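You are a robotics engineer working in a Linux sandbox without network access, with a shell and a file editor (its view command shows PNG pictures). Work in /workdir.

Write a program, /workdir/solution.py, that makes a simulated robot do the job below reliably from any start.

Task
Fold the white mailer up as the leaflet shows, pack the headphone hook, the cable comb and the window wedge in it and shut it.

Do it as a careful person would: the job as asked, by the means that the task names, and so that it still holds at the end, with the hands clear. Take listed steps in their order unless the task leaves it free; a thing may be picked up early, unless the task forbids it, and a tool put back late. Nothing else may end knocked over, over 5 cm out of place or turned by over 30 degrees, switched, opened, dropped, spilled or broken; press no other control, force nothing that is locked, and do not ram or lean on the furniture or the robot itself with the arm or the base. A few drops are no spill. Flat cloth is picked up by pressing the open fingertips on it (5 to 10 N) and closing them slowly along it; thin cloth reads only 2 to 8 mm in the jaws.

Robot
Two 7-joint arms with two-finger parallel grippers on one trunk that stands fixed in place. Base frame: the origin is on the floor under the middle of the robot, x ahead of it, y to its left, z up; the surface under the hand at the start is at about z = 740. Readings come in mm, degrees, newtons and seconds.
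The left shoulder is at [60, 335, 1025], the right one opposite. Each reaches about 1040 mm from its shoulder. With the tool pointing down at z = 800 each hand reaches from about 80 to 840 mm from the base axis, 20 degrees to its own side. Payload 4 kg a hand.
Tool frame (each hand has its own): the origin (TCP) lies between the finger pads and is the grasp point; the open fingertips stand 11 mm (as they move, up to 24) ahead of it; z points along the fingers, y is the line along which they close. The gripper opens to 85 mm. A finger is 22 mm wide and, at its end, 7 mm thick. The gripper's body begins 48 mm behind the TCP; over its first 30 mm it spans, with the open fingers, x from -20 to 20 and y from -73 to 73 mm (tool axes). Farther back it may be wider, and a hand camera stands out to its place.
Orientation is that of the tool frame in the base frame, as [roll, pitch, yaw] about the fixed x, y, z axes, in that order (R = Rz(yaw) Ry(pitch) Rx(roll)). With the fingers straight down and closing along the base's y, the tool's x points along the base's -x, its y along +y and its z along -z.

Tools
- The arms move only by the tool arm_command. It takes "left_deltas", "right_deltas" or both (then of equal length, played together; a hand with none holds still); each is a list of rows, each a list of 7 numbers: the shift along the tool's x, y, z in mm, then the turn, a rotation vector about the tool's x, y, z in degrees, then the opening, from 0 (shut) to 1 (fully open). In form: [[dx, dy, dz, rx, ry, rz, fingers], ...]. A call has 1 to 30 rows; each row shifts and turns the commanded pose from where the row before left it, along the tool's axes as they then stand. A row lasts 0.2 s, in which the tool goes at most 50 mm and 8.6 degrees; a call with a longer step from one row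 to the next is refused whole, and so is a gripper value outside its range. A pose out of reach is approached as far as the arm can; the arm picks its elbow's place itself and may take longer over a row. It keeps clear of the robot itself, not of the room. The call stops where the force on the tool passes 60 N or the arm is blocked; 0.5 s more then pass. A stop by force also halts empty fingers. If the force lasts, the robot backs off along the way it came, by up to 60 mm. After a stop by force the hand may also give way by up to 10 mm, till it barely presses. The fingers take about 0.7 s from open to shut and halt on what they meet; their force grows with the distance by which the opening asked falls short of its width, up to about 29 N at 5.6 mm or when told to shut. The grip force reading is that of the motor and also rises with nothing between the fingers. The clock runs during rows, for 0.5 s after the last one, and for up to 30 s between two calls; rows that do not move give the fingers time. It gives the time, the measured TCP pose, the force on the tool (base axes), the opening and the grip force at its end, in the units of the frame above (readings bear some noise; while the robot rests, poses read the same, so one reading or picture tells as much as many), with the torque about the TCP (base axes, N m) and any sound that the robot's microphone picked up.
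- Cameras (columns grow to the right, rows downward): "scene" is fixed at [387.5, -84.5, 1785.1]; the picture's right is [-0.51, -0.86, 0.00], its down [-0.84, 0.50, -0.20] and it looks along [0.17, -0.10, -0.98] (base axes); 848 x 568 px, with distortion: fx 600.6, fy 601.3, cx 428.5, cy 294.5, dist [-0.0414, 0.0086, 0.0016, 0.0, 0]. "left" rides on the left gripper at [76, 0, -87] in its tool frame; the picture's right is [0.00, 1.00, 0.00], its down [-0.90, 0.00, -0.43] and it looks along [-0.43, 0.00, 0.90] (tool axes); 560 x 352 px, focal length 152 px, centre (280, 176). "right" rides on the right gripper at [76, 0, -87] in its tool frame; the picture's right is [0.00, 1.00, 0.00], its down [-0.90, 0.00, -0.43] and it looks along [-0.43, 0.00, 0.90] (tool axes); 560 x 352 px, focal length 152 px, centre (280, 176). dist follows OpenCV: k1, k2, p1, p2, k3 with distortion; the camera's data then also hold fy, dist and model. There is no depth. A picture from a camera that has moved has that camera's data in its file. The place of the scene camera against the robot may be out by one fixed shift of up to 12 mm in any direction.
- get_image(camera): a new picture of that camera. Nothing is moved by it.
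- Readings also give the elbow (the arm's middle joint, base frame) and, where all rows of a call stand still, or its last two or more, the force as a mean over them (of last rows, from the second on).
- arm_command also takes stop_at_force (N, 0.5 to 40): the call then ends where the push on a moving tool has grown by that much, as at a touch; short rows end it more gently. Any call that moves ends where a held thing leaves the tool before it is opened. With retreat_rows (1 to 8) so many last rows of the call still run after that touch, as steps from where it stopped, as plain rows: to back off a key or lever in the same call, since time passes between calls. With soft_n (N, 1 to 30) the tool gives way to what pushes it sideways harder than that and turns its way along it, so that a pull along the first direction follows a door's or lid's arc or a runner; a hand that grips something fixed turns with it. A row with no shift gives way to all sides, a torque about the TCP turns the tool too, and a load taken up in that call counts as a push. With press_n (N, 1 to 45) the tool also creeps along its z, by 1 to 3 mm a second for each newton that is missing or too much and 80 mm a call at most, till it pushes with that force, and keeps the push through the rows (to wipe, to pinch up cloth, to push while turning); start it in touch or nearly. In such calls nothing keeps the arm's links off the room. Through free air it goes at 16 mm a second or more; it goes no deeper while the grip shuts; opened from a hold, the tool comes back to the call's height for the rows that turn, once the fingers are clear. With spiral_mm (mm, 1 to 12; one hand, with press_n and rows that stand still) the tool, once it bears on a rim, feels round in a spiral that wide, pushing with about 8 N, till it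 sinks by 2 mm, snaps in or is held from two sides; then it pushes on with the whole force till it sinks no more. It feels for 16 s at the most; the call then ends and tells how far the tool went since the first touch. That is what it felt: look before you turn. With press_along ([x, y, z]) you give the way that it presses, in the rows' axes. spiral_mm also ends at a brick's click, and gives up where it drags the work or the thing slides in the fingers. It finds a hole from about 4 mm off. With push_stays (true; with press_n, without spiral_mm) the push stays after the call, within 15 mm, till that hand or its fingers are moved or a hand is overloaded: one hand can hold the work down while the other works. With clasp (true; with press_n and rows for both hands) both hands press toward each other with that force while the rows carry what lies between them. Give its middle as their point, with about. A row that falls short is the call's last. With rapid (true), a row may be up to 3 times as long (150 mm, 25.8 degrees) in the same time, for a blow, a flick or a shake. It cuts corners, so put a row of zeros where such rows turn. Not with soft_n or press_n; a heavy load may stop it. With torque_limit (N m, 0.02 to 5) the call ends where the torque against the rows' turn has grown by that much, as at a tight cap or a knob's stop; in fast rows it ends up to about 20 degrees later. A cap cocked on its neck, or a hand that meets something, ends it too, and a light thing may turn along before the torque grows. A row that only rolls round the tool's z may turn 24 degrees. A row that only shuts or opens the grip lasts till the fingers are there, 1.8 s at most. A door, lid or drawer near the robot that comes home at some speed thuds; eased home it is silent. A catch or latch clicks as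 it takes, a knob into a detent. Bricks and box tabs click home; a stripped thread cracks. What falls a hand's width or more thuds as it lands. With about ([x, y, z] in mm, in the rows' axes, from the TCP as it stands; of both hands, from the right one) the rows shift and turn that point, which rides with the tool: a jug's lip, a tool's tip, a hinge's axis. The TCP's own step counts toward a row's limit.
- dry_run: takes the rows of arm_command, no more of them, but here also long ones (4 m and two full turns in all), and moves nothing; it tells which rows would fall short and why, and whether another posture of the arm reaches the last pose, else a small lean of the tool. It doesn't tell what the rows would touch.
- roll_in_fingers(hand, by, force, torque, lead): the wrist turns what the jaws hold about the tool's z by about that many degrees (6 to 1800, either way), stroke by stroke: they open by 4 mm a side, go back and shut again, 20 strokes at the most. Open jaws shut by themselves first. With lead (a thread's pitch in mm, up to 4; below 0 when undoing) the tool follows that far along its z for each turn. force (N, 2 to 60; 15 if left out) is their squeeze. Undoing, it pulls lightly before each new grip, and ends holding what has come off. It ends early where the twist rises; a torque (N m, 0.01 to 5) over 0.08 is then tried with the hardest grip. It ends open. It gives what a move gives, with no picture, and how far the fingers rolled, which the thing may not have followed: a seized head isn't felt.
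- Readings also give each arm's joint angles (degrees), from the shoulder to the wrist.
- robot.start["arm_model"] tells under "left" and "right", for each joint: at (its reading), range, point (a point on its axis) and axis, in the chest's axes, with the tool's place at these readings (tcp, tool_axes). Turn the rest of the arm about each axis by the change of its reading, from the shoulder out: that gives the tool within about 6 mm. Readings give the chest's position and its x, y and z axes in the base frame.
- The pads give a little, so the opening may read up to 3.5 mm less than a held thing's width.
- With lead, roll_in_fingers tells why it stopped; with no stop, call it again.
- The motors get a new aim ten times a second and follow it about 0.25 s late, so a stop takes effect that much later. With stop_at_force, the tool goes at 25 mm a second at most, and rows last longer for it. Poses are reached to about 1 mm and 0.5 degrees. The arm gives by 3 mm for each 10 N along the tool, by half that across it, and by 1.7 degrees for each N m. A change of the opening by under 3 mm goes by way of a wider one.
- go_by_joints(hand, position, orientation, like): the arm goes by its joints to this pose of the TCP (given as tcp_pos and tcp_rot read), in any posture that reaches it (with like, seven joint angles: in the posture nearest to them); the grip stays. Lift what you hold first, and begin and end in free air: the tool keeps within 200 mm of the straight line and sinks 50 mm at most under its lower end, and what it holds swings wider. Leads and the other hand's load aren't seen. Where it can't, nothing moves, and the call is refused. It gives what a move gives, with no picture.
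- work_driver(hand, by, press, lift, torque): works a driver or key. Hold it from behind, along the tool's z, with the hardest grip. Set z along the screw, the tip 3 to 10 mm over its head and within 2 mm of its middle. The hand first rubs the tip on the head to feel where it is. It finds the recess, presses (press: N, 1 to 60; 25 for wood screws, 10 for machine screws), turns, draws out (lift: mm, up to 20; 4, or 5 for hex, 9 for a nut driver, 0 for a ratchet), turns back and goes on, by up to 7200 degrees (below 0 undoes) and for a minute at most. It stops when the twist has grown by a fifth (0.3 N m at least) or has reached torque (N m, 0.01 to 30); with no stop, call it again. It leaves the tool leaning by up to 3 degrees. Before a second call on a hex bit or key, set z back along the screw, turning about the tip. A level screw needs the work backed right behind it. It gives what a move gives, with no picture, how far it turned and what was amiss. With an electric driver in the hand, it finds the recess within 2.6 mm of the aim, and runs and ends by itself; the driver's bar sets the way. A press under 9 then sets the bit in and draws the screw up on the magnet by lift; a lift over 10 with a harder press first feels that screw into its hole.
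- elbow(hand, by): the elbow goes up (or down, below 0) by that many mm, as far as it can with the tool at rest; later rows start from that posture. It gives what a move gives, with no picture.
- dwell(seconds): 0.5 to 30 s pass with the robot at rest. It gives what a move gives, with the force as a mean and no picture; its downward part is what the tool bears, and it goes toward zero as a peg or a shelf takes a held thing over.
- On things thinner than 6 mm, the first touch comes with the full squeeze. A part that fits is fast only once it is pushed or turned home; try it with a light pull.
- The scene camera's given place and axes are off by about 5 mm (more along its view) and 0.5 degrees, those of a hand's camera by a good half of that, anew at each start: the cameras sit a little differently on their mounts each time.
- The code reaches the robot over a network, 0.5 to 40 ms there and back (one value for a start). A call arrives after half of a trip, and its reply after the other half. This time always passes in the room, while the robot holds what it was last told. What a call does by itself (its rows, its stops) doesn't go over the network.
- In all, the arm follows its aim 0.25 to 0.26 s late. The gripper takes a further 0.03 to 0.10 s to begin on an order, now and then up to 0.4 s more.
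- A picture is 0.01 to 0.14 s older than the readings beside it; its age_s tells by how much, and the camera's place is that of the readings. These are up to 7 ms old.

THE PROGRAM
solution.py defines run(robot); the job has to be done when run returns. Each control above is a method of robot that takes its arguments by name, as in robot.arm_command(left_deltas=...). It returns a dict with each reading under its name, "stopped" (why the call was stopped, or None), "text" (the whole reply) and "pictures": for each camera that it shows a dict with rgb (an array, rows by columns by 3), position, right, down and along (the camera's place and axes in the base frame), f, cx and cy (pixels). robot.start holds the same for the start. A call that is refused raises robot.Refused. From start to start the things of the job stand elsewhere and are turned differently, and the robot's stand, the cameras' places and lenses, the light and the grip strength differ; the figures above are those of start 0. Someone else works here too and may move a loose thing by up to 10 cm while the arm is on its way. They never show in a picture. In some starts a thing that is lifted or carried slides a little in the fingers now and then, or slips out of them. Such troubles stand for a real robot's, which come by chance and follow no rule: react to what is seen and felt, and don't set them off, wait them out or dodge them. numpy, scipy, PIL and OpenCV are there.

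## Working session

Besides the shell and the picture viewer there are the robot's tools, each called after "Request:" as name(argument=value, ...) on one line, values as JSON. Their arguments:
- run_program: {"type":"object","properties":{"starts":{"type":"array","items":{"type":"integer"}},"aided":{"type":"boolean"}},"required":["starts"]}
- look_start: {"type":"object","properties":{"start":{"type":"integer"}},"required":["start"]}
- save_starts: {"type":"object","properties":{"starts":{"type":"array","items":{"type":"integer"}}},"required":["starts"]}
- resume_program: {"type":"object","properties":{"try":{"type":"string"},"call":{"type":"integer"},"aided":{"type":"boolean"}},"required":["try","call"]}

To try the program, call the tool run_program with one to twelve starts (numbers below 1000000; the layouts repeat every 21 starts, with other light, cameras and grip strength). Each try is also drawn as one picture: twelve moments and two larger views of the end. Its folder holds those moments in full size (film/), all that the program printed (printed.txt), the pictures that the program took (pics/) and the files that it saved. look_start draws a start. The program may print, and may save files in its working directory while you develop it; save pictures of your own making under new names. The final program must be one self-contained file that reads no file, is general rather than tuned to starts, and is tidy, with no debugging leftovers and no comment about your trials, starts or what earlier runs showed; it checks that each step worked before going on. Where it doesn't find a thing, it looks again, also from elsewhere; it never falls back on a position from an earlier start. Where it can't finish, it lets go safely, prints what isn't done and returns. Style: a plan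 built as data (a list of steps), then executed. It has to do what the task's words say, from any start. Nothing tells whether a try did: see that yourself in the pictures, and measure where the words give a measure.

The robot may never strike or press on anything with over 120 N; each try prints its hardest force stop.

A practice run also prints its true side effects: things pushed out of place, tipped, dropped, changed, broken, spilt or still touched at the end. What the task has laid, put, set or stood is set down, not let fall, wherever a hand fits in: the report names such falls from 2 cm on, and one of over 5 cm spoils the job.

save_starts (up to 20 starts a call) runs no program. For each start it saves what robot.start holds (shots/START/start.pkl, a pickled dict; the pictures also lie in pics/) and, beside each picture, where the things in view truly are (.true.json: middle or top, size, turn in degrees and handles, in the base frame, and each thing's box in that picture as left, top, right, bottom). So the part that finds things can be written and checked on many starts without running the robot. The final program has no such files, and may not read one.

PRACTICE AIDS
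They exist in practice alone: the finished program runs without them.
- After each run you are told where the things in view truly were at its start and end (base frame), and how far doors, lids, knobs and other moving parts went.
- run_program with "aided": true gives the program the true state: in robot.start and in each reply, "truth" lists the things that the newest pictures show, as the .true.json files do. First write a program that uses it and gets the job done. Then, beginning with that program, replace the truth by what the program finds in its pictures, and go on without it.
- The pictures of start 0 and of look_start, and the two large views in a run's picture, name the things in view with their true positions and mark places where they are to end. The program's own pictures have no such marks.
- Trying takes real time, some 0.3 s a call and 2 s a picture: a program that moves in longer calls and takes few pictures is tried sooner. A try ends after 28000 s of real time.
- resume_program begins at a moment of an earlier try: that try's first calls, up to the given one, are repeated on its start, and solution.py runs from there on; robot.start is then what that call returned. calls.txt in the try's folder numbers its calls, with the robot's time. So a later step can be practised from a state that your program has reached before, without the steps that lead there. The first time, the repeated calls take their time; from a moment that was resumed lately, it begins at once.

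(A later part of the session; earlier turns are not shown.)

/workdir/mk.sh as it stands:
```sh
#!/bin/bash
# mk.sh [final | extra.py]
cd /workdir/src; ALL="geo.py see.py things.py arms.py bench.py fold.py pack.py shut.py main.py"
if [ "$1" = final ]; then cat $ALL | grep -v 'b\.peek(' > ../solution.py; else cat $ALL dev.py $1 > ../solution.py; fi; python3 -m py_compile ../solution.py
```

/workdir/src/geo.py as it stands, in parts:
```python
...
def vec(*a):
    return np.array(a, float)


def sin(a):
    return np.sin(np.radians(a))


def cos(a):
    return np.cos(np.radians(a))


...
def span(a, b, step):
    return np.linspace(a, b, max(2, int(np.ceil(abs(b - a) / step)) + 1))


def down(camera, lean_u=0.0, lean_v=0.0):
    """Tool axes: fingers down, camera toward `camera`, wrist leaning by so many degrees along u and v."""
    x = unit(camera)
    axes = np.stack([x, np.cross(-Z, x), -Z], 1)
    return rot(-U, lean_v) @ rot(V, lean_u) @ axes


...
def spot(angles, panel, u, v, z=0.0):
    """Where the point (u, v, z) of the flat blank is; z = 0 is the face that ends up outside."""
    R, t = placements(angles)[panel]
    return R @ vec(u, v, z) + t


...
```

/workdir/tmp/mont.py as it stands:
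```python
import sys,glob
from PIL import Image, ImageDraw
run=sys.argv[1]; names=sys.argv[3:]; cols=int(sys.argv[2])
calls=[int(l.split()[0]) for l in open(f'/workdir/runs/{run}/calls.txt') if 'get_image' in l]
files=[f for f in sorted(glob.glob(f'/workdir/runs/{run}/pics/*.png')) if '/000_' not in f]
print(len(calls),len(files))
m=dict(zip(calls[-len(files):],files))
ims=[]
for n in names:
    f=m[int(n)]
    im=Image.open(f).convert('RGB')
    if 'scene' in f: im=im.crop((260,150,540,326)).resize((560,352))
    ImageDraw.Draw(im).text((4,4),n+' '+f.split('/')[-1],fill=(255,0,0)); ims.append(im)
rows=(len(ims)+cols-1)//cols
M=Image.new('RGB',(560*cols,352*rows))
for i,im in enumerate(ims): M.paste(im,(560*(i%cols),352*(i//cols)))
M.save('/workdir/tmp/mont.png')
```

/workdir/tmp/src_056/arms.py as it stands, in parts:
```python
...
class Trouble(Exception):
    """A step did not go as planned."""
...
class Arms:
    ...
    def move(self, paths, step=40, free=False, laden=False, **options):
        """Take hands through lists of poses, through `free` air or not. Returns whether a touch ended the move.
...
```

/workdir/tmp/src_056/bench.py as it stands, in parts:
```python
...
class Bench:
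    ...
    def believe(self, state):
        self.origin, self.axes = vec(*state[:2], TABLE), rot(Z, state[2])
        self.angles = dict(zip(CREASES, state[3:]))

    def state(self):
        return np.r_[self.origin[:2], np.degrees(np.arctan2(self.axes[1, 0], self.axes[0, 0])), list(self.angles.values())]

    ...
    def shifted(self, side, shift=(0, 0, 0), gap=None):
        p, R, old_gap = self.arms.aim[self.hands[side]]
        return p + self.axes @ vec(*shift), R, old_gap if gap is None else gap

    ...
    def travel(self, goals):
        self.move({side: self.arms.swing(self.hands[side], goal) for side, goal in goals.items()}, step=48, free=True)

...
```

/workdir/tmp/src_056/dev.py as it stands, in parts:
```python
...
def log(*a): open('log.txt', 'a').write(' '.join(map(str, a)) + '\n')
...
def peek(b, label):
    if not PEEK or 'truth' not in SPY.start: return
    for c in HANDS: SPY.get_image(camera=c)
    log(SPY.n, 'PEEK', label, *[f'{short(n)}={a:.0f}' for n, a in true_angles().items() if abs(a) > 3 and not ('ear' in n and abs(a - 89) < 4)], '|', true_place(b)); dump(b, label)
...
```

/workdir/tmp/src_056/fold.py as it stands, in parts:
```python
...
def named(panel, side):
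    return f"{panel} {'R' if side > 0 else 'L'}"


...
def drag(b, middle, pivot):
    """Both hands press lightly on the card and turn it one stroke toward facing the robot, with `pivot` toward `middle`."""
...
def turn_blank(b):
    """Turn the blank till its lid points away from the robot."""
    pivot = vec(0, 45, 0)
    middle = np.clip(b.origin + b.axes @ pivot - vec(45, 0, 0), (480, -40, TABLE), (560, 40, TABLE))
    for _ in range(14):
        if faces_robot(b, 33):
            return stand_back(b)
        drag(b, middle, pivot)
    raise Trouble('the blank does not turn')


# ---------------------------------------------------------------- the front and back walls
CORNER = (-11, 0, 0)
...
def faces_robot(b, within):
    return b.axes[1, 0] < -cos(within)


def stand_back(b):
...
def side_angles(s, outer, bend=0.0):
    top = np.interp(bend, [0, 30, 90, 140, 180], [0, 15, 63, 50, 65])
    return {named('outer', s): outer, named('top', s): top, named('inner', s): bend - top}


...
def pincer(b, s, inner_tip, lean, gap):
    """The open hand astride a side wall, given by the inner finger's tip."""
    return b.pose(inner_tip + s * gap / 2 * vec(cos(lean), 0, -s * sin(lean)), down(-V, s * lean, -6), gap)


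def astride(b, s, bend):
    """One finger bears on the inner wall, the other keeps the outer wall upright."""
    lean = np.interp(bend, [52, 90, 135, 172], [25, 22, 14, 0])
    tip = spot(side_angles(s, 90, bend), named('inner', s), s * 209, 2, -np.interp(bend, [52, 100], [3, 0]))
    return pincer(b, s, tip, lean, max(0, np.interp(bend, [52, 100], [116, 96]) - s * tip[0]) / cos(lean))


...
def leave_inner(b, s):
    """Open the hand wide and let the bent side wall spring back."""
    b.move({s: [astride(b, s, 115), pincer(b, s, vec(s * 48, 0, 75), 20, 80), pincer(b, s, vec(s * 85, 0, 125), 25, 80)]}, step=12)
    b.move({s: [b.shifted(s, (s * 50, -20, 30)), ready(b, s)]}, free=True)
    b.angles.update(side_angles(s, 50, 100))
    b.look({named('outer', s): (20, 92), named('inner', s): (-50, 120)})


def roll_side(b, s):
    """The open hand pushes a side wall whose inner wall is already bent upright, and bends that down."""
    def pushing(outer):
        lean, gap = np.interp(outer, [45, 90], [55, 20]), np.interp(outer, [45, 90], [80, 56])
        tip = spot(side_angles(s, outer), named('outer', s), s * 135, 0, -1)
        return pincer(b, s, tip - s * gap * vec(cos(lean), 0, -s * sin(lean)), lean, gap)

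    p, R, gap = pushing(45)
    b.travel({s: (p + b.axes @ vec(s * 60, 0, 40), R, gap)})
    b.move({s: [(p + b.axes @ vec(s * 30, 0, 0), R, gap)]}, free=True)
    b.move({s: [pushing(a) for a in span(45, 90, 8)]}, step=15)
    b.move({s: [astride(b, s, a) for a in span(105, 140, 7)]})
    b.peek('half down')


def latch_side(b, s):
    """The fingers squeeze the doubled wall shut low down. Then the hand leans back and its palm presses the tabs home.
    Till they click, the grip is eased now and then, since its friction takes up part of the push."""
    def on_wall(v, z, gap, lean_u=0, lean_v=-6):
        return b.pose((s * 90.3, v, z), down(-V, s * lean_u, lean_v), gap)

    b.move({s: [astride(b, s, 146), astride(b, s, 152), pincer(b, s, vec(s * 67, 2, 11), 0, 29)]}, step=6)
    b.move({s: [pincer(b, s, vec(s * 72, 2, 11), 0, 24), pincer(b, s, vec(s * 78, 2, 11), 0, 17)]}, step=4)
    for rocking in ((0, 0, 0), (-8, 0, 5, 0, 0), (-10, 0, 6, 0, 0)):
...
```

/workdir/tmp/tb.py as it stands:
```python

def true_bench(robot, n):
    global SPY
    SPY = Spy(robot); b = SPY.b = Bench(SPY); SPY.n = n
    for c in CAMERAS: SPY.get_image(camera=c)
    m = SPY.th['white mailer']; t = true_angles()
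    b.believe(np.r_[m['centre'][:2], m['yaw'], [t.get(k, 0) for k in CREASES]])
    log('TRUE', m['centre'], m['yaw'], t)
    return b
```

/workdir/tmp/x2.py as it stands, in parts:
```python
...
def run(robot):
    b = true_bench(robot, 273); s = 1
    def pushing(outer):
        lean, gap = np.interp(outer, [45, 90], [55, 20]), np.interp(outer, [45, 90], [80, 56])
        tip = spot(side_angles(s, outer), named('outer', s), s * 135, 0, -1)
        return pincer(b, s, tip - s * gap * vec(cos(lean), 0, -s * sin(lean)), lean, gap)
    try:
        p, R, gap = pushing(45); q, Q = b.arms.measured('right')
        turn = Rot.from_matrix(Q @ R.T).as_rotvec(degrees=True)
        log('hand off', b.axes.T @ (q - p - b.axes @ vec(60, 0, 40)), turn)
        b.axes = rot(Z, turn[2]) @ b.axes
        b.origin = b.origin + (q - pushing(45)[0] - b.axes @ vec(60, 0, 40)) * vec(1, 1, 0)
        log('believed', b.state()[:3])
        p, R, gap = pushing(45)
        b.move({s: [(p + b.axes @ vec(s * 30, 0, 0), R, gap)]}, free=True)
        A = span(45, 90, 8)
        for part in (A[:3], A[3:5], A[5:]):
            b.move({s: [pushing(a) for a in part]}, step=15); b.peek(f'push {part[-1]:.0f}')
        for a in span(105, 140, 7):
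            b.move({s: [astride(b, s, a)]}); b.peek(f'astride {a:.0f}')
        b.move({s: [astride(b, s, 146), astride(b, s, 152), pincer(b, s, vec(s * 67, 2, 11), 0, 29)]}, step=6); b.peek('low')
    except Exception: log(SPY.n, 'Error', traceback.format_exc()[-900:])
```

```bash
cd /workdir
python3 - <<'E'
import re
p='/workdir/src/fold.py'; s=open(p).read()
old=s[s.index('def roll_side(b, s):'):s.index('def latch_side(b, s):')]
new='''def roll_side(b, s):
    """The open hand pushes a side wall whose inner wall is already bent upright, and bends that down.
    The inner fingertip keeps well away from the inner wall's free edge, which would catch on its pad."""
    def pushing(outer):
        lean, gap, u = (np.interp(outer, [45, 90], ends) for ends in ([57, 20], [48, 52], [148, 136]))
        tip = spot(side_angles(s, outer), named('outer', s), s * u, 0, -1)
        return pincer(b, s, tip - s * gap * vec(cos(lean), 0, -s * sin(lean)), lean, gap)

    p, R, gap = pushing(45)
    b.travel({s: (p + b.axes @ vec(s * 60, 0, 40), R, gap)})
    b.move({s: [(p + b.axes @ vec(s * 30, 0, 0), R, gap)]}, free=True)
    b.move({s: [pushing(a) for a in span(45, 90, 8)]}, step=15)
    b.peek('upright')
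    b.move({s: [astride(b, s, a) for a in span(105, 140, 7)]})
    b.peek('half down')


'''
s=s.replace(old,new)
s=s.replace('''    b.move({s: [astride(b, s, 146), astride(b, s, 152), pincer''','''    if b.arms.gap(b.hands[s]) > b.shifted(s)[2] + 9:
        leave_inner(b, s)
        raise Trouble('the inner wall is wedged between the fingers')
    b.move({s: [astride(b, s, 146), astride(b, s, 152), pincer''')
s=s.replace('''    for _ in range(14):
        if faces_robot(b, 33):
            return stand_back(b)
        drag(b, middle, pivot)
    raise''','''    if faces_robot(b, 33):
        return
    for _ in range(14):
        drag(b, middle, pivot)
        if faces_robot(b, 33):
            return stand_back(b)
    raise''')
open(p,'w').write(s)
E
grep -h "bend_inner\|roll_side" runs/053_start*/log.txt | grep -o "g[0-9]*" | sort | uniq -c | sort -k2 | tr '\n' ' '
cat tmp/tb.py > tmp/x3.py; cat >> tmp/x3.py <<'E'
def run(robot):
    b = true_bench(robot, 273); s = 1
    def pushing(outer):
        lean, gap, u = (np.interp(outer, [45, 90], ends) for ends in ([57, 20], [48, 52], [148, 136]))
        tip = spot(side_angles(s, outer), named('outer', s), s * u, 0, -1)
        return pincer(b, s, tip - s * gap * vec(cos(lean), 0, -s * sin(lean)), lean, gap)
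    try:
        b.believe(np.r_[563.6, 10.9 + OFF, -91.9, b.state()[3:]])
        p, R, gap = pushing(45)
        b.travel({s: (p + b.axes @ vec(s * 60, 0, 40), R, gap)})
        b.move({s: [(p + b.axes @ vec(s * 30, 0, 0), R, gap)]}, free=True)
        A = span(45, 90, 8)
        for part in (A[:1], A[1:3], A[3:5], A[5:]):
            b.move({s: [pushing(a) for a in part]}, step=15); b.peek(f'push {part[-1]:.0f}')
        for a in ([105], [112, 119], [126, 133, 140]):
            b.move({s: [astride(b, s, x) for x in a]}); b.peek(f'astride {a[-1]:.0f}')
        latch_side(b, s); b.peek('end')
    except Exception: log(SPY.n, 'Error', traceback.format_exc()[-900:])
OFF = 0
E
./mk.sh /workdir/tmp/x3.py
```

```text
      4 g      20 g0       1 g37       2 g38       5 g39      24 g40       1 g54       7 g56       2 g57       3 g66      17 g67      12 g80       8 g81 
```

Request:
resume_program(try="056_start211", call=273, aided=true)

```text
start 211: the program ran to its end; ended at 415 s after 42 calls; force stops 0; side effects: od mailer front is still touched; picture: runs/059_start211/film.png
truly, at the start (base frame, mm): white mailer middle [551.0, 77.0, 741.0], turned -78.0 degrees; headphone hook middle [447.0, -199.0, 748.0], turned 17.0 degrees; white mailer inside top [555.0, 78.0, 743.0], turned -78.0 degrees; cable comb middle [655.0, 297.0, 748.0], turned -34.0 degrees; window wedge middle [651.0, -187.0, 748.0], turned 119.0 degrees; white mailer left outer wall middle [525.0, 200.0, 741.0], turned to -0.0 degrees (shut 90.0, open 0.0); white mailer left wall top middle [518.0, 234.0, 741.0], turned to 0.0 degrees (shut 90.0, open 0.0); white mailer left front ear middle [443.0, 172.0, 741.0], turned to -0.0 degrees (shut 90.0, open 0.0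); white mailer left inner wall middle [511.0, 267.0, 741.0], turned to 0.0 degrees (shut 90.0, open 0.0); white mailer left back ear middle [612.0, 208.0, 741.0], turned to 0.0 degrees (shut 90.0, open 0.0); white mailer right inner wall middle [592.0, -113.0, 741.0], turned to 0.0 degrees (shut 90.0, open 0.0); white mailer right wall top middle [585.0, -79.0, 741.0], turned to 0.0 degrees (shut 90.0, open 0.0); white mailer right front ear middle [491.0, -53.0, 741.0], turned to -0.0 degrees (shut 90.0, open 0.0); white mailer front wall middle [466.0, 59.0, 741.0], turned to 0.0 degrees (shut 90.0, open 0.0); white mailer right outer wall middle [578.0, -45.0, 741.0], turned to -0.0 degrees (shut 90.0, open 0.0); white mailer back wall middle [638.0, 96.0, 741.0], turned to -0.0 degrees (shut 90.0, open 0.0)
truly, at the end (base frame, mm): white mailer middle [563.0, 11.0, 742.0], turned -92.0 degrees; headphone hook middle [554.0, -389.0, 748.0], turned 0.0 degrees; white mailer inside top [567.0, 11.0, 743.0], turned -92.0 degrees; cable comb middle [678.0, 391.0, 748.0], turned 179.0 degrees; window wedge middle [670.0, -397.0, 748.0], turned -170.0 degrees; white mailer right wall top middle [560.0, -79.0, 805.0], turned to 93.1 degrees (shut 90.0, open 0.0); white mailer left front ear middle [534.0, 102.0, 772.0], turned to 90.5 degrees (shut 90.0, open 0.0); white mailer front wall middle [506.0, 13.0, 773.0], turned to 89.5 degrees (shut 90.0, open 0.0); white mailer right front ear middle [529.0, -78.0, 772.0], turned to 89.5 degrees (shut 90.0, open 0.0); white mailer right outer wall middle [560.0, -82.0, 774.0], turned to 89.6 degrees (shut 90.0, open 0.0); white mailer right inner wall middle [560.0, -75.0, 774.0], turned to 86.2 degrees (shut 90.0,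 open 0.0); white mailer right lid wing middle [620.0, -95.0, 860.0], turned to 11.2 degrees (shut 90.0, open 0.0); white mailer left outer wall middle [566.0, 127.0, 763.0], turned to 44.1 degrees (shut 90.0, open 0.0); white mailer right back ear middle [594.0, -80.0, 774.0], turned to 89.5 degrees (shut 90.0, open 0.0); white mailer left back ear middle [599.0, 101.0, 773.0], turned to 88.8 degrees (shut 90.0, open 0.0); white mailer left wall top middle [567.0, 152.0, 788.0], turned to 1.2 degrees (shut 90.0, open 0.0)
truly, parts that move: white mailer left outer wall turns from 90 (shut) to 0 (open) degrees: -0 at the start, -0 to 44.1 on the way, 44.1 at the end; white mailer left wall top turns from 90 (shut) to 0 (open) degrees: 0 at the start, 0 to 1.2 on the way, 1.2 at the end; white mailer left front ear turns from 90 (shut) to 0 (open) degrees: -0 at the start, -0 to 90.5 on the way, 90.5 at the end; white mailer left inner wall turns from 90 (shut) to 0 (open) degrees: 0 at the start, 0 to 1.3 on the way, 1.3 at the end; white mailer left back ear turns from 90 (shut) to 0 (open) degrees: 0 at the start, 0 to 88.8 on the way, 88.8 at the end; white mailer right inner wall turns from 90 (shut) to 0 (open) degrees: 0 at the start, 0 to 121.8 on the way, 86.2 at the end; white mailer right wall top turns from 90 (shut) to 0 (open) degrees: 0 at the start, 0 to 94.3 on the way, 93.1 at the end; white mailer right front ear turns from 90 (shut) to 0 (open) degrees: -0 at the start, -0 to 90 on the way, 89.5 at the end
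```

```bash
cd /workdir; cat runs/059_start211/log.txt | cut -c1-200
```

```text
TRUE [563.0, 12.0, 742.0] -92.0 {'front': 89.3, 'front ear L': 90.5, 'back ear L': 88.8, 'outer L': 44.1, 'top L': 1.2, 'front ear R': 89.7, 'back ear R': 86.0, 'outer R': 50.6, 'top R': 30.1, 'inner 
277 run t=386 |+ [179.9 -0.2 97.6] e[25.5 -0.7 -0.5] F[ 0.5 -0.2 -0.4] g48
278 run t=387 |+ [149.7 0. 58.3] e[-30.5 0.2 -39.9] F[-0.2 0.5 -0.2] g48
279 run t=388 |+ [120.1 -0.3 58.7] e[-30.3 -0.3 0.3] F[-0.7 -0. -0.1] g48
281 PEEK push 45 F=89 oL=44 oR=54 tR=31 iR=58 wR=11 | err[ 0.6 -1.1  0.1] z742 tilt0
282 run t=390 |+ [102.1 0.9 62.1] e[-21.7 0.5 6.8] F[ 0. -0.3 0.4] g50
284 PEEK push 60 F=89 oL=44 oR=60 tR=35 iR=64 wR=11 | err[ 0.6 -1.1  0.1] z742 tilt0
285 run t=391 |+ [85.8 0.8 60.2] e[-21.1 0.5 1.3] F[ 0.9 -0.3 0.5] g51
287 PEEK push 75 F=89 oL=44 oR=73 tR=36 iR=66 wR=11 | err[ 0.6 -1.1  0.1] z742 tilt0
288 run t=393 |+ [71.2 -0.3 52.6] e[-19.3 -0.4 -5.1] F[0.6 1.2 0.5] g51
290 PEEK push 90 F=89 B=86 oL=44 oR=87 tR=37 iR=69 wR=11 | err[ 0.6 -1.1  0.1] z742 tilt0
291 run t=394 |+ [69.3 2.4 49. ] e[-2.5 2.6 -4.9] F[1.2 0.1 1.4] g56
293 PEEK astride 105 F=89 B=86 oL=44 oR=86 tR=38 iR=71 wR=11 | err[-0.4 -1.1 -0.9] z742 tilt0
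294 run t=394 |+ [71. 2.3 40.4] e[ 1.2 0.1 -6.7] F[ 0.7 0. -1.4] g52
296 PEEK astride 119 F=89 B=86 oL=44 oR=85 tR=44 iR=78 wR=11 | err[ 0.6 -1.1  0.1] z742 tilt0
297 run t=396 |+ [76.1 2.8 31.4] e[ 3.6 0.6 -6.3] F[-0.6 0.1 1.3] g39
299 PEEK astride 140 F=89 B=86 oL=44 oR=86 tR=50 iR=90 wR=11 | err[-0.4 -1.1  0.1] z742 tilt0
300 latch_side t=398 |+ [81.4 1.8 10.6] e[ -0. -0.3 -18.4] F[-1.5 -0.2 -0.6] g29
301 latch_side t=399 |+ [86.4 1.9 10.7] e[ 4.9 -0.1 0.3] F[-0.1 1.1 0. ] g16
302 latch_side t=400 |+ [89.5 2. 11.2] e[2.9 0. 0.3] F[-2.7 0.1 -1.4] g9
304 PEEK squeezed F=89 oL=44 oR=90 tR=58 iR=122 wR=11 | err[ 0.6 -0.1  0.1] z742 tilt0
305 latch_side t=402 |+ [89. 40.9 22.5] e[-1.2 28.1 7. ] F[-1.9 -0.7 0. ] g13
306 latch_side t=404 |+ [90.3 41.5 14.3] e[ 0. 0.6 -7.6] F[-0.2 -0.6 4.2] g9
307 latch_side t=406 |+ [90.2 41.7 14. ] e[-0.1 0.6 2. ] F[ 1.9 -5.9 23.8] g9
308 latch_side t=408 |+ [90.1 42.1 12.3] e[1. 0.5 6.7] F[ 3.4 -8.7 32. ] g9
309 latch_side t=409 |+ [88.5 41.6 9.9] e[ 0.6 -0.3 9.1] F[ 1.2 -6.6 31.8] g13 heard: click, click
310 latch_side t=410 |+ [90. 41.6 9.8] e[ 1.8 -0.2 9. ] F[ 3.9 -8. 32.2] g9
311 latch_side t=413 |+ [90.6 40.1 10.8] e[ 2.4 -1. 9.5] F[-0.4 -0.6 2.2] g30
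312 latch_side t=414 |+ [92.5 31.9 21.4] e[ 4.5 -9.6 19.9] F[ 0.8 0.3 -0.8] g30
313 release_side t=415 |+ [92.7 -7.9 86.1] e[ 0.2 -39.6 64.4] F[-1. 0.2 -0.6] g34
315 PEEK end F=90 oL=44 oR=90 tR=93 iR=86 wR=11 | err[ 0.6 -0.1  0.1] z742 tilt0
```

```bash
cd /workdir; sed -i 's/^OFF = 0/OFF = 4/' tmp/x3.py; ./mk.sh /workdir/tmp/x3.py; cat runs/056_start212/printed.txt runs/056_start222/printed.txt runs/056_start213/printed.txt; for s in 212 222; do awk '{ if ($4=="get_image") {if (p!="get_image") printf "[%s@%d] ", $1, $2} ; p=$4 }' runs/056_start$s/calls.txt | cut -c1-700; echo; done;  grep -E "STEP|LOOK" runs/053_start101/log.txt | cut -c1-130 | sed -n 8,40p
```

```text
get the headphone hook out of the way: the headphone hook has moved
get the cable comb out of the way: the cable comb is not in the fingers
fold the right ears in: the front ear R panel stands at only 2 degrees
The mailer is folded, packed and shut.
fold the right ears in: the front ear R panel stands at only 0 degrees
The mailer is folded, packed and shut.
get the cable comb out of the way: the cable comb has moved
get the cable comb out of the way: the cable comb has moved
get the cable comb out of the way: the cable comb has moved
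get the cable comb out of the way: the cable comb has moved
get the cable comb out of the way: the cable comb has moved
The mailer is folded, packed and shut.
[1@0] [5@3] [9@6] [13@9] [35@20] [41@27] [51@33] [62@47] [72@53] [84@67] [91@68] [98@75] [109@89] [115@97] [128@115] [137@131] [144@145] [155@160] [162@171] [175@205] [182@217] [187@221] [193@227] [210@260] [218@270] [225@287] [230@290] [236@296] [253@328] [260@337] [277@371] [284@384] [294@395] [301@404] [307@412] [317@423] [326@442] [334@457] [355@487] [362@495] [368@501] [387@531] [397@536] [409@554] [422@559] [434@576] [447@581] [459@597] [470@605] [482@634] [490@642] [499@661] [507@669] [516@687] [524@695] [539@726] 

[2@16] [6@19] [10@22] [14@25] [36@39] [47@51] [57@58] [68@71] [78@77] [89@90] [95@99] [108@117] [117@134] [124@148] [135@162] [142@173] [155@208] [162@220] [167@224] [173@231] [190@264] [198@276] [205@286] [210@290] [216@297] [233@330] [240@340] [257@373] [264@386] [274@397] [281@405] [287@418] [297@430] [306@449] [314@462] [335@494] [342@503] [348@509] [366@539] [376@543] [388@559] [401@565] [413@584] [423@588] [430@590] [442@608] [453@617] [465@648] [473@656] [482@673] [490@681] [499@699] [507@707] [523@740] 

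52 STEP get the window wedge out of the way
75 STEP turn the blank to face the robot
75 STEP fold the front wall up
80 LOOK lift_front | [ 576.2  -19.2 -106.8] q0.87  (174s)
93 LOOK lift_front F=21 | [ 575.6  -19.4 -106.8] q0.87  (236s)
102 LOOK fold_front F=78 | [ 577.3  -20.4 -106.7] q0.70  (286s)
102 STEP fold the back wall up
109 LOOK slide | [529.3 -15.7 -90.3] q0.68  (320s)
120 LOOK lift_back F=78 B=17 wR=33 | [535.1  -7.3 -87. ] q0.72  (373s)
127 LOOK lift_back F=78 B=46 wR=14 | [536.   -6.5 -84.1] q0.66  (404s)
141 LOOK fold_back F=76 B=88 beR=-14 wR=12 beL=-14 | [535.5  -6.6 -84.1] q0.65  (469s)
141 STEP fold the right ears in
148 LOOK slide B=83 wR=12 | [556.2  -6.6 -89.8] q0.63  (493s)
153 LOOK make_room F=79 B=83 wR=12 | [556.2  -7.1 -89.9] q0.65  (501s)
159 LOOK spread_walls F=71 B=69 wR=12 | [558.5  -6.3 -90.9] q0.72  (515s)
176 LOOK fold_ears F=67 B=68 feR=89 beR=87 wR=12 | [559.1  -6.3 -90.6] q0.73  (600s)
177 STEP fold the left ears in
183 LOOK spread_walls F=68 B=65 wR=12 | [559.5  -5.9 -90.8] q0.71  (625s)
200 LOOK fold_ears F=67 B=66 wR=11 feL=93 beL=89 | [559.9  -5.9 -90.9] q0.72  (711s)
201 STEP raise the left wall
207 LOOK slide B=69 wR=12 | [560.3  -9.6 -91.5] q0.57  (748s)
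217 LOOK raise_side B=72 wR=12 oL=89 tL=7 iL=7 | [563.   -9.9 -91.7] q0.52  (792s)
224 LOOK lean_side F=78 B=71 wR=12 oL=43 | [561.6  -9.9 -91.6] q0.62  (820s)
224 STEP raise the right wall and roll it in
230 LOOK slide B=71 wR=12 oL=42 | [562.4  -9.8 -91.5] q0.59  (834s)
240 LOOK raise_side B=73 oR=90 tR=7 iR=7 wR=12 oL=43 | [562.5  -9.8 -91.4] q0.49  (869s)
249 LOOK leave_inner B=74 oR=48 tR=59 iR=25 wR=12 oL=42 | [562.3 -10.  -91.6] q0.55  (918s)
257 LOOK right_back_wall B=88 oR=48 tR=58 iR=25 wR=11 oL=42 | [562.8  -9.9 -91.5] q0.55  (956s)
277 LOOK close_side B=88 oR=89 wR=11 oL=42 | [561.3 -12.1 -92.2] q0.63  (1042s)
277 STEP roll the left wall in
284 LOOK hold_side B=87 wR=11 oL=41 | [584.7 -13.6 -92.7] q0.64  (1057s)
290 LOOK raise_side B=86 wR=11 oL=90 tL=7 iL=7 | [584.4 -13.8 -92.4] q0.56  (1078s)
308 LOOK close_side B=88 wR=10 oL=88 | [583.2 -14.  -92.1] q0.57  (1179s)
```

Request:
resume_program(try="056_start211", call=273, aided=true)

```text
start 211: the program ran to its end; ended at 416 s after 42 calls; force stops 0; side effects: od mailer front is still touched; picture: runs/060_start211/film.png
truly, at the start (base frame, mm): white mailer middle [551.0, 77.0, 741.0], turned -78.0 degrees; headphone hook middle [447.0, -199.0, 748.0], turned 17.0 degrees; white mailer inside top [555.0, 78.0, 743.0], turned -78.0 degrees; cable comb middle [655.0, 297.0, 748.0], turned -34.0 degrees; window wedge middle [651.0, -187.0, 748.0], turned 119.0 degrees; white mailer left outer wall middle [525.0, 200.0, 741.0], turned to -0.0 degrees (shut 90.0, open 0.0); white mailer left wall top middle [518.0, 234.0, 741.0], turned to 0.0 degrees (shut 90.0, open 0.0); white mailer left front ear middle [443.0, 172.0, 741.0], turned to -0.0 degrees (shut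 90.0, open 0.0); white mailer left inner wall middle [511.0, 267.0, 741.0], turned to 0.0 degrees (shut 90.0, open 0.0); white mailer left back ear middle [612.0, 208.0, 741.0], turned to 0.0 degrees (shut 90.0, open 0.0); white mailer right inner wall middle [592.0, -113.0, 741.0], turned to 0.0 degrees (shut 90.0, open 0.0); white mailer right wall top middle [585.0, -79.0, 741.0], turned to 0.0 degrees (shut 90.0, open 0.0); white mailer right front ear middle [491.0, -53.0, 741.0], turned to -0.0 degrees (shut 90.0, open 0.0); white mailer front wall middle [466.0, 59.0, 741.0], turned to 0.0 degrees (shut 90.0, open 0.0); white mailer right outer wall middle [578.0, -45.0, 741.0], turned to -0.0 degrees (shut 90.0, open 0.0); white mailer back wall middle [638.0, 96.0, 741.0], turned to -0.0 degrees (shut 90.0, open 0.0)
truly, at the end (base frame, mm): white mailer middle [563.0, 11.0, 742.0], turned -92.0 degrees; headphone hook middle [554.0, -389.0, 748.0], turned 0.0 degrees; white mailer inside top [567.0, 11.0, 743.0], turned -92.0 degrees; cable comb middle [678.0, 391.0, 748.0], turned 179.0 degrees; window wedge middle [670.0, -397.0, 748.0], turned -170.0 degrees; white mailer left front ear middle [534.0, 102.0, 772.0], turned to 90.5 degrees (shut 90.0, open 0.0); white mailer right wall top middle [560.0, -79.0, 804.0], turned to 92.5 degrees (shut 90.0, open 0.0); white mailer front wall middle [506.0, 13.0, 773.0], turned to 89.5 degrees (shut 90.0, open 0.0); white mailer right front ear middle [528.0, -78.0, 772.0], turned to 89.5 degrees (shut 90.0, open 0.0); white mailer right inner wall middle [560.0, -75.0, 773.0], turned to 86.8 degrees (shut 90.0, open 0.0); white mailer right outer wall middle [560.0, -82.0, 773.0], turned to 89.6 degrees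 (shut 90.0, open 0.0); white mailer right lid wing middle [621.0, -95.0, 860.0], turned to 11.2 degrees (shut 90.0, open 0.0); white mailer left outer wall middle [566.0, 128.0, 764.0], turned to 44.1 degrees (shut 90.0, open 0.0); white mailer right back ear middle [594.0, -80.0, 774.0], turned to 89.5 degrees (shut 90.0, open 0.0); white mailer left back ear middle [600.0, 101.0, 774.0], turned to 88.7 degrees (shut 90.0, open 0.0); white mailer left wall top middle [567.0, 153.0, 788.0], turned to 1.2 degrees (shut 90.0, open 0.0)
truly, parts that move: white mailer left outer wall turns from 90 (shut) to 0 (open) degrees: -0 at the start, -0 to 44.1 on the way, 44.1 at the end; white mailer left wall top turns from 90 (shut) to 0 (open) degrees: 0 at the start, 0 to 1.2 on the way, 1.2 at the end; white mailer left front ear turns from 90 (shut) to 0 (open) degrees: -0 at the start, -0 to 90.5 on the way, 90.5 at the end; white mailer left inner wall turns from 90 (shut) to 0 (open) degrees: 0 at the start, 0 to 1.3 on the way, 1.3 at the end; white mailer left back ear turns from 90 (shut) to 0 (open) degrees: 0 at the start, 0 to 88.8 on the way, 88.7 at the end; white mailer right inner wall turns from 90 (shut) to 0 (open) degrees: 0 at the start, 0 to 122.1 on the way, 86.8 at the end; white mailer right wall top turns from 90 (shut) to 0 (open) degrees: 0 at the start, 0 to 93.8 on the way, 92.5 at the end; white mailer right front ear turns from 90 (shut) to 0 (open) degrees: -0 at the start, -0 to 90.2 on the way, 89.5 at the end
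```

```bash
cd /workdir; cat runs/060_start211/log.txt | cut -c1-130
```

```text
TRUE [563.0, 12.0, 742.0] -92.0 {'front': 89.3, 'front ear L': 90.5, 'back ear L': 88.8, 'outer L': 44.1, 'top L': 1.2, 'front ear
277 run t=386 |+ [180.3 -0. 98.8] e[21.9 -0.6 0.6] F[ 0.2 0.1 -0.2] g48
278 run t=387 |+ [150.1 -0.2 58.3] e[-30.3 -0.1 -40.4] F[-0.3 0.6 0.2] g48
279 run t=388 |+ [120. -0.6 58.2] e[-30.6 -0.5 -0.3] F[-0.5 -0.1 0.3] g48
281 PEEK push 45 F=89 oL=44 oR=57 tR=32 iR=59 wR=11 | err[0.6 2.9 0.1] z742 tilt0
282 run t=390 |+ [102.2 -0. 61.3] e[-21.6 -0.3 6. ] F[-0.4 0.2 -0.4] g50
284 PEEK push 60 F=89 oL=44 oR=63 tR=35 iR=64 wR=11 | err[0.6 2.9 0.1] z742 tilt0
285 run t=391 |+ [85.4 0.1 59.5] e[-21.5 -0.1 0.5] F[ 0.5 0.4 -0.9] g51
287 PEEK push 75 F=89 B=86 oL=44 oR=78 tR=36 iR=64 wR=11 | err[0.6 2.9 0.1] z742 tilt0
288 run t=393 |+ [71.7 0.3 52.3] e[-18.9 0.2 -5.7] F[2.6 0.8 0.2] g53
290 PEEK push 90 F=89 B=86 oL=44 oR=90 tR=36 iR=66 wR=11 | err[-0.4  2.9 -0.9] z742 tilt0
291 run t=393 |+ [69.6 1.8 48.4] e[-2.3 1.9 -5.6] F[ 2. -0.2 2.2] g57
293 PEEK astride 105 F=89 B=86 oL=44 oR=90 tR=37 iR=68 wR=11 | err[-0.4  2.9 -0.9] z742 tilt0
294 run t=394 |+ [71.6 2.1 40.7] e[ 1.8 -0.1 -6.1] F[3.1 0.6 2.9] g50
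296 PEEK astride 119 F=89 B=86 oL=44 oR=90 tR=42 iR=75 wR=11 | err[-0.4  1.9 -0.9] z742 tilt0
297 run t=396 |+ [77.7 3.1 31.6] e[ 5.1 0.8 -5.9] F[ 3.5 -0.2 3.6] g37
299 PEEK astride 140 F=89 B=86 oL=44 oR=90 tR=50 iR=90 wR=11 | err[-0.4  1.9 -0.9] z741 tilt0
300 latch_side t=398 |+ [81.7 2.6 11.8] e[ 0.1 0.4 -17.3] F[ 2. -0.1 1.8] g30
301 latch_side t=399 |+ [88.2 2.2 10.1] e[ 6.6 0.2 -0.3] F[ 3.2 -0.2 1.2] g16
302 latch_side t=400 |+ [91.5 1.8 10.2] e[ 4.9 -0.1 -0.7] F[ 4. -0.5 -0.6] g9
304 PEEK squeezed F=90 oL=44 oR=90 tR=58 iR=121 wR=11 | err[ 0.6  1.9 -0.9] z742 tilt0
305 latch_side t=403 |+ [89.7 40.9 22.6] e[-0.6 28.1 7. ] F[-0.4 -1.5 2.1] g14
306 latch_side t=405 |+ [91.8 42. 14.3] e[ 1.4 1. -7.7] F[ 3.1 -1.4 6.4] g9
307 latch_side t=407 |+ [91.7 42.1 14. ] e[1.4 1. 2. ] F[ 4.7 -5.7 23. ] g9
308 latch_side t=409 |+ [91.5 42.3 13.5] e[2.6 0.3 7.6] F[ 6.9 -7.7 35.3] g9
309 latch_side t=410 |+ [89.9 41.7 10.2] e[2.6 0.6 9.6] F[ 5.1 -6.5 30. ] g13 heard: click, click
310 latch_side t=411 |+ [91.3 42. 10.1] e[3.8 1. 9.6] F[ 6.9 -8.4 32.4] g10
311 latch_side t=413 |+ [91.7 40.4 11.2] e[ 4.2 -0.1 10.2] F[0.1 0.4 2.3] g30
312 latch_side t=415 |+ [92.3 32.6 22.6] e[ 5. -8.1 21.5] F[ 0. -0.1 -0.2] g30
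313 release_side t=416 |+ [93.3 -8. 88.4] e[ 1. -40.4 65.4] F[-0.3 -0. -0.4] g34
315 PEEK end F=90 oL=44 oR=90 tR=92 iR=87 wR=11 | err[0.6 3.9 0.1] z742 tilt0
```

```bash
cd /workdir; python3 tmp/mont.py 056_start212 3 162 163 164 175 176 177 182 183 184; cp tmp/mont.png tmp/m1.png;  python3 tmp/mont.py 056_start222 3 155 156 157;  python3 - <<'E'
from PIL import Image
a,b=Image.open('/workdir/tmp/m1.png'),Image.open('/workdir/tmp/mont.png')
M=Image.new('RGB',(a.width,a.height+b.height)); M.paste(a,(0,0)); M.paste(b,(0,a.height)); M.save('/workdir/tmp/mont.png')
E
sed -n 162,195p runs/056_start212/calls.txt | tr '\n' ';'; cat src/see.py
```

```text
196 196
189 189
162 171.1 s get_image;163 171.1 s get_image;164 171.1 s get_image;165 174.8 s arm_command;166 175.9 s arm_command;167 177.6 s arm_command;168 180.5 s arm_command;169 181.8 s arm_command;170 187.4 s arm_command;171 195.9 s dwell;172 199.0 s arm_command;173 200.6 s arm_command;174 205.8 s arm_command;175 205.8 s get_image;176 205.8 s get_image;177 205.8 s get_image;178 209.1 s arm_command;179 212.7 s arm_command;180 214.9 s arm_command;181 217.1 s arm_command;182 217.2 s get_image;183 217.2 s get_image;184 217.2 s get_image;185 219.6 s arm_command;186 221.5 s arm_command;187 221.6 s get_image;188 221.6 s get_image;189 221.6 s get_image;190 223.9 s arm_command;191 225.6 s arm_command;192 227.8 s arm_command;193 227.8 s get_image;194 227.9 s get_image;195 227.9 s get_image;

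# ---------------------------------------------------------------- seeing the mailer
CAMERAS = ('left', 'right', 'scene')
SHOULDERS = {'left': vec(60, 335, 1025), 'right': vec(60, -335, 1025)}
CREASES = list(PANELS)[1:]
WORTH = vec(1, -0.25, -1.5)
SLOTS = [np.array([(u - 2, v - 12), (u - 2, v + 12), (u + 2, v + 12), (u + 2, v - 12)]) for u in (-86.4, 86.4) for v in (-30, 30)]


def pixel(image, at):
    """The image's values at these (column, row); 0 outside it."""
    x, y = np.moveaxis(np.rint(np.clip(at, -1, 2000)).astype(int), -1, 0)
    inside = (x >= 0) & (y >= 0) & (x < image.shape[1]) & (y < image.shape[0])
    return np.where(inside, image[y * inside, x * inside], 0)


def along_outline(outline, spacing):
    """Points along a polygon, each with its outward normal."""
    sense = np.sign(cv2.contourArea(outline.astype(np.float32), True))
    for a, b in zip(outline, np.roll(outline, -1, 0)):
        count, way = max(1, round(np.linalg.norm(b - a) / spacing)), unit(b - a)
        for share in (np.arange(count) + 0.5) / count:
            yield *(a + share * (b - a)), sense * way[1], -sense * way[0]


class Blank:
    """The flat blank as a map of its panels, with points on their rims and on their faces."""

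    def __init__(self):
        self.map = np.zeros((1200, 1200), np.uint8)
        rim = [(0, u, v, -a, -b) for slot in SLOTS for u, v, a, b in along_outline(slot, 3)]
        in_slots = len(rim)
        for index, (*_, outline) in enumerate(PANELS.values()):
            cv2.fillPoly(self.map, [np.rint(outline * 2 + 600).astype(np.int32)], index + 1)
            rim += [(index, *point) for point in along_outline(outline, 5)]
        rim = np.array(rim)
        slot = np.arange(len(rim)) < in_slots
        self.panel, self.rim, self.out = rim[:, 0].astype(int), rim[:, 1:3], rim[:, 3:]
        self.cut = (self.panel_at(self.rim + 0.9 * self.out) < 0) | slot
        grid = np.mgrid[-224:225:14.0, -112:286:14.0].reshape(2, -1).T
        self.face = grid[np.min([self.panel_at(grid + way) for way in ((3, 3), (3, -3), (-3, 3), (-3, -3))], 0) >= 0]
        self.face_panel = self.panel_at(self.face)

    def panel_at(self, points):
        return pixel(self.map, points * 2 + 600).astype(int) - 1


BLANK = Blank()


class View:
    """One picture: its camera, where it shows card (+1) or something coloured (-1), and the card's edges."""

    def __init__(self, name, reply, mount):
        self.name, self.picture = name, reply['pictures'][name]
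        self.place(mount)
        self.rgb = self.picture['rgb']
        hsv = cv2.cvtColor(cv2.GaussianBlur(self.rgb, (0, 0), 0.6), cv2.COLOR_RGB2HSV)
        black = cv2.morphologyEx(np.uint8(hsv[..., 2] < 52), cv2.MORPH_OPEN, np.ones((7, 7), np.uint8))
        robot = cv2.dilate(black, np.ones((7, 7), np.uint8))
        for hand in SHOULDERS.keys() - {name}:
            self.paint_arm(robot, hand, reply)
        self.free = robot == 0
        pale, coloured = (hsv[..., 1] < 62) & (hsv[..., 2] > 60), (hsv[..., 1] > 90) & (hsv[..., 2] > 45)
        self.card = (pale.astype(np.int8) - coloured) * self.free
        self.edges, self.normals, self.edge_map = self.find_edges(pale)

    def place(self, mount):
        """`mount` is the shift and the turn, in its own axes, by which the camera sits off its given place."""
        axes = np.array([self.picture[key] for key in ('right', 'down', 'along')], float).T
        self.position = vec(*self.picture['position']) + axes @ mount[:3]
        self.axes = axes @ cv2.Rodrigues(np.radians(mount[3:]))[0]

    def project(self, points):
        p = (points - self.position) @ self.axes
        depth = np.maximum(p[..., 2], 1e-3)
        x, y = p[..., 0] / depth, p[..., 1] / depth
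        if 'dist' in self.picture:
            k1, k2, p1, p2, k3 = self.picture['dist']
            r2 = np.minimum(x * x + y * y, 2)
            k = 1 + r2 * (k1 + r2 * (k2 + r2 * k3))
            x, y = x * k + 2 * p1 * x * y + p2 * (r2 + 2 * x * x), y * k + p1 * (r2 + 2 * y * y) + 2 * p2 * x * y
        f = self.picture['f']
        return np.stack([self.picture['cx'] - 0.5 + f * x, self.picture['cy'] - 0.5 + self.picture.get('fy', f) * y], -1)

    def scale(self, points):
        """Pixels per mm at these points."""
        return self.picture['f'] / np.maximum((points - self.position) @ self.axes[:, 2], 1)

    def paint_arm(self, mask, hand, reply):
        tcp, elbow = vec(*reply[hand + '_tcp_pos']), vec(*reply[hand + '_elbow'])
        x, _, z = Rot.from_euler('xyz', reply[hand + '_tcp_rot'], degrees=True).as_matrix().T
        joints = [(*SHOULDERS[hand], 60), (*elbow, 58), (*tcp - 310 * z, 52), (*tcp - 150 * z, 64),
                  (*tcp - 100 * z + 76 * x, 26), (*tcp - 80 * z, 44)]
        for *ball, radius in np.vstack([np.linspace(a, b, 14) for a, b in zip(joints, joints[1:])]):
            if (ball - self.position) @ self.axes[:, 2] > 60:
                cv2.circle(mask, np.rint(self.project(ball)).astype(int), int(radius * self.scale(ball)), 1, -1)

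    def find_edges(self, pale):
        """Where something pale ends against something darker or browner, which way it faces there, and a map of these."""
        white = cv2.GaussianBlur(np.float32(self.rgb @ vec(-0.7, 0, 1.5)), (0, 0), 0.8)
        dx, dy = cv2.Sobel(white, -1, 1, 0), cv2.Sobel(white, -1, 0, 1)
        steep = np.hypot(dx, dy)
        y, x = np.nonzero(cv2.Canny(np.int16(dx), np.int16(dy), 28, 44, L2gradient=True) * self.free)
        at, out = np.stack([x, y], 1), -np.stack([dx[y, x], dy[y, x]], 1) / steep[y, x, None]
        a, b, c = (map_coordinates(steep, (at + step * out).T[::-1], order=1, mode='nearest') for step in (-1, 0, 1))
        at = at + out * np.clip((a - c) / np.minimum(2 * (a - 2 * b + c), -1e-3), -0.7, 0.7)[:, None]
        keep = (pixel(pale, at - 2 * out) | pixel(pale, at - 3.5 * out)) > 0
        numbers = np.zeros(pale.shape, int)
        for shift in (1, 0):
            numbers[y[keep], np.maximum(x[keep] - shift, 0)] = np.nonzero(keep)[0]
        out[0] = 0
        return at, out, numbers


def panel_frames(state, height):
    """Axes and origins of all panels in the base frame. A state is x, y, heading and the angles of the creases."""
    R, t = map(np.array, zip(*placements(dict(zip(CREASES, state[3:]))).values()))
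    turn = rot(Z, state[2])
    return turn @ R, t @ turn.T + vec(*state[:2], height)


def placed(frames, panel, flat):
    return np.einsum('nij,nj->ni', frames[0][panel], flat) + frames[1][panel]


def first_card(frames, eye, points):
    """How far before each point (mm; below 0 behind it) the line of sight first meets card."""
    eyes, rays = np.einsum('pi,pij->pj', eye - frames[1], frames[0]), (points - eye) @ frames[0]
    share = (CARD / 2 - eyes[:, 2:]) / (rays[..., 2] + 1e-9)
    hit = BLANK.panel_at(eyes[:, None, :2] + share[..., None] * rays[..., :2]) == np.arange(len(eyes))[:, None]
    return (1 - np.where(hit & (share > 0), share, 99).min(0)) * np.linalg.norm(points - eye, axis=1)


def rim_in_sight(view, frames, panels=None):
    """The rim points that should show as edges: their panel, flat place, pixel, facing and pixels per mm."""
    which = np.isin(BLANK.panel, panels) if panels else np.ones(len(BLANK.panel), bool)
    panel, rim, out = BLANK.panel[which], BLANK.rim[which], BLANK.out[which]
    eye = np.einsum('pi,pij->pj', view.position - frames[1], frames[0])[panel]
    flat, out = np.c_[rim, np.where(eye[:, 2] > CARD / 2, CARD, 0)], np.c_[out, 0 * panel]
    points, sight = placed(frames, panel, flat), eye - flat
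    at, sight = view.project(points), sight / np.linalg.norm(sight, axis=1)[:, None]
    keep = pixel(view.free, at) > 0
    cut, panel, flat, out, points, sight, at = (a[keep] for a in (BLANK.cut[which], panel, flat, out, points, sight, at))
    inner, along = placed(frames, panel, flat - 1.5 * out), placed(frames, panel, flat + out[:, [1, 0, 2]] * (1, -1, 0))
    way, inward = view.project(along) - at, view.project(inner) - at
    facing = way[:, ::-1] * (1, -1) / (np.linalg.norm(way, axis=1)[:, None] + 1e-9)
    facing *= -np.sign(np.sum(facing * inward, 1))[:, None]
    scale = view.scale(points)
    beyond = points + np.c_[facing, 0 * scale] @ view.axes.T * (2.5 + 1 / scale)[:, None]
    cut_shows = cut & ((np.sum(sight * out, 1) * CARD * scale > 0.6) | (panel == 0))
    keep = (first_card(frames, view.position, inner) < 2) & (cut_shows | (first_card(frames, view.position, beyond) < -3000))
    return panel[keep], flat[keep], at[keep], facing[keep], scale[keep]


def match_edges(view, at, facing, reach):
    """For each rim point how well the nearest like edge across it fits within `reach` pixels (0 to 1), and that edge."""
    steps = np.linspace(-1, 1, 2 * int(min(reach.max(initial=1), 20) / 0.7) + 3) * np.minimum(reach, 20)[:, None]
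    index = pixel(view.edge_map, at[:, None] + steps[..., None] * facing[:, None])
    miss = np.einsum('nki,ni->nk', view.edges[index] - at[:, None], facing) / reach[:, None]
    fit = np.clip(1 - miss ** 2, 0, 1) ** 2 * (np.einsum('nki,ni->nk', view.normals[index], facing) > 0.88)
    best = np.arange(len(at)), fit.argmax(1)
    return fit[best], view.edges[index[best]]


def evidence(views, frames, slack, panels=None):
    """Rim points that are found and that are missed within `slack` mm, and face points that lie on something coloured.
    A face that is seen edge-on counts for little."""
    which = np.isin(BLANK.face_panel, panels) if panels else slice(None)
    face = placed(frames, BLANK.face_panel[which], np.c_[BLANK.face, np.full(len(BLANK.face), CARD / 2)][which])
    total = np.zeros(3)
    for view in views:
        _, _, at, facing, scale = rim_in_sight(view, frames, panels)
        fit, edge = match_edges(view, at, facing, 1 + slack * scale)
        cells = np.floor(edge / np.clip(5 * view.scale(frames[1][0]), 3, 8)) @ (1, 1000)
        best_first = np.argsort(-fit)
        once = best_first[np.unique(cells[best_first], return_index=True)[1]]
        sight = face - view.position
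        frontal = np.sum(sight * frames[0][BLANK.face_panel[which], :, 2], 1) ** 2 / np.sum(sight ** 2, 1)
        astray = np.minimum(3 * frontal, 1) @ (pixel(view.card, view.project(face)) < 0)
        total += (fit * np.sqrt(scale))[once].sum(), (1 - fit) @ np.sqrt(scale), astray
    return total


def branch(name):
    """The indices of a panel and of all that hang on it."""
    return [list(PANELS).index(name), *(i for child, (parent, *_) in PANELS.items() if parent == name for i in branch(child))]


class Eyes:
    """Fits the jointed model of the mailer to pictures, and learns how the cameras sit."""

    def __init__(self, height):
        self.height, self.mounts = height, {name: np.zeros(6) for name in CAMERAS}

    def refine(self, views, state, spread, slacks, calibrate=False):
        """Least squares on the edges, held back by the state given and its spread."""
        prior, size = np.array(state, float), len(state)
        if calibrate:
            prior = np.r_[prior, np.zeros(18)]
            spread = np.r_[spread, np.tile([3, 3, 3, 0.4, 0.4, 0.4], 2), 10, 10, 10, 0.6, 0.6, 0.6]
        x = np.r_[state, *self.mounts.values()][:len(prior)]

        def misses(x, matches):
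            frames = panel_frames(x[:size], self.height)
            if calibrate:
                self.mounts = dict(zip(CAMERAS, x[size:].reshape(3, 6)))
                for view in views:
                    view.place(self.mounts[view.name])
            return np.concatenate([weight * np.sum((view.project(placed(frames, panel, flat)) - edge) * facing, 1)
                                   for view, panel, flat, edge, facing, weight in matches] + [(x - prior) / spread])

        for slack in slacks:
            frames, matches = panel_frames(x[:size], self.height), []
            for view in views:
                panel, flat, at, facing, scale = rim_in_sight(view, frames)
                fit, edge = match_edges(view, at, facing, 1 + slack * scale)
                weight = np.sqrt(fit) / (1.0 + (1.0 + slack / 2) * scale)
                matches.append((view, *(a[fit > 0] for a in (panel, flat, edge, facing, weight))))
            now = misses(x, matches)
            slope = np.array([misses(x + 0.05 * way, matches) - now for way in np.eye(len(x))]).T / 0.05
            x = x - np.linalg.lstsq(slope, now, rcond=None)[0]
            misses(x, [])
        return x[:size]

    def try_angles(self, views, state, name, limits):
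        """The state with the angle at which this panel, with what hangs on it, best explains the pictures."""
        index, panels = 3 + CREASES.index(name), branch(name)
        step = {'back': 2, 'lid': 3}.get(name, 6)
        states = [np.r_[state[:index], angle, state[index + 1:]] for angle in span(*limits, step)]
        return max(states, key=lambda s: evidence(views, panel_frames(s, self.height), 6, panels) @ WORTH)

    def try_places(self, views, state, reach, step, turn):
        """The state at the place and heading, of those near it, where the mailer best covers what is pale."""
        frames = panel_frames(np.r_[0, 0, 0, state[3:]], 0)
        face = placed(frames, BLANK.face_panel, np.c_[BLANK.face, 0 * BLANK.face_panel])[::4]
        ring = placed(frames, BLANK.panel, np.c_[BLANK.rim + 12 * BLANK.out, 0 * BLANK.panel])[::4]
        shifts = np.array([(x, y, 0) for x in span(-reach, reach, step) for y in span(-reach, reach, step)]) + vec(*state[:2], self.height)
        headings = state[2] + span(-turn, turn, step / 3)
        scores = np.zeros((len(headings), len(shifts)))
        for view in views:
            eye = rot(Z, -state[2]) @ (view.position - vec(*state[:2], self.height))
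            points = np.vstack([face, ring[first_card(frames, eye, ring) < -3000]])
            for score, heading in zip(scores, headings):
                card = pixel(view.card, view.project(points @ rot(Z, heading).T + shifts[:, None]))
                on, round_it = card[:, :len(face)], card[:, len(face):]
                score += np.sum(on - 2 * (on < 0), 1) - np.sum(round_it, 1)
        heading, shift = np.unravel_index(scores.argmax(), scores.shape)
        return np.r_[shifts[shift, :2], headings[heading], state[3:]]

    def quality(self, views, state):
        found, missed, astray = evidence(views, panel_frames(state, self.height), 2.5)
        return found / (found + missed + 2 * astray + 10)

    def follow(self, views, expected, limits):
        """The state near the expected one that the pictures show. `limits` has the range of each crease that has moved."""
        spread = np.r_[10, 10, 3, [6 if name in limits else 1.5 for name in CREASES]]

        def worth(state):
            return evidence(views, panel_frames(state, self.height), 3) @ WORTH - abs(state - expected)[3:].sum() / 5

        def fitted(state):
            state = self.refine(views, state, spread, (12, 9, 6, 4, 3, 2))
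            for name in sorted(limits, key=CREASES.index):
                other = self.try_angles(views, state, name, limits[name])
                if abs(other - state).max() > 4:
                    state = max(state, self.refine(views, other, spread, (8, 5, 3, 2)), key=worth)
            return state

        state = fitted(expected)
        for reach, step, turn in ((15, 5, 8), (120, 12, 36)):
            if self.quality(views, state) < 0.5:
                state = max(state, fitted(self.try_places(views, expected, reach, step, turn)), key=worth)
        return state
```

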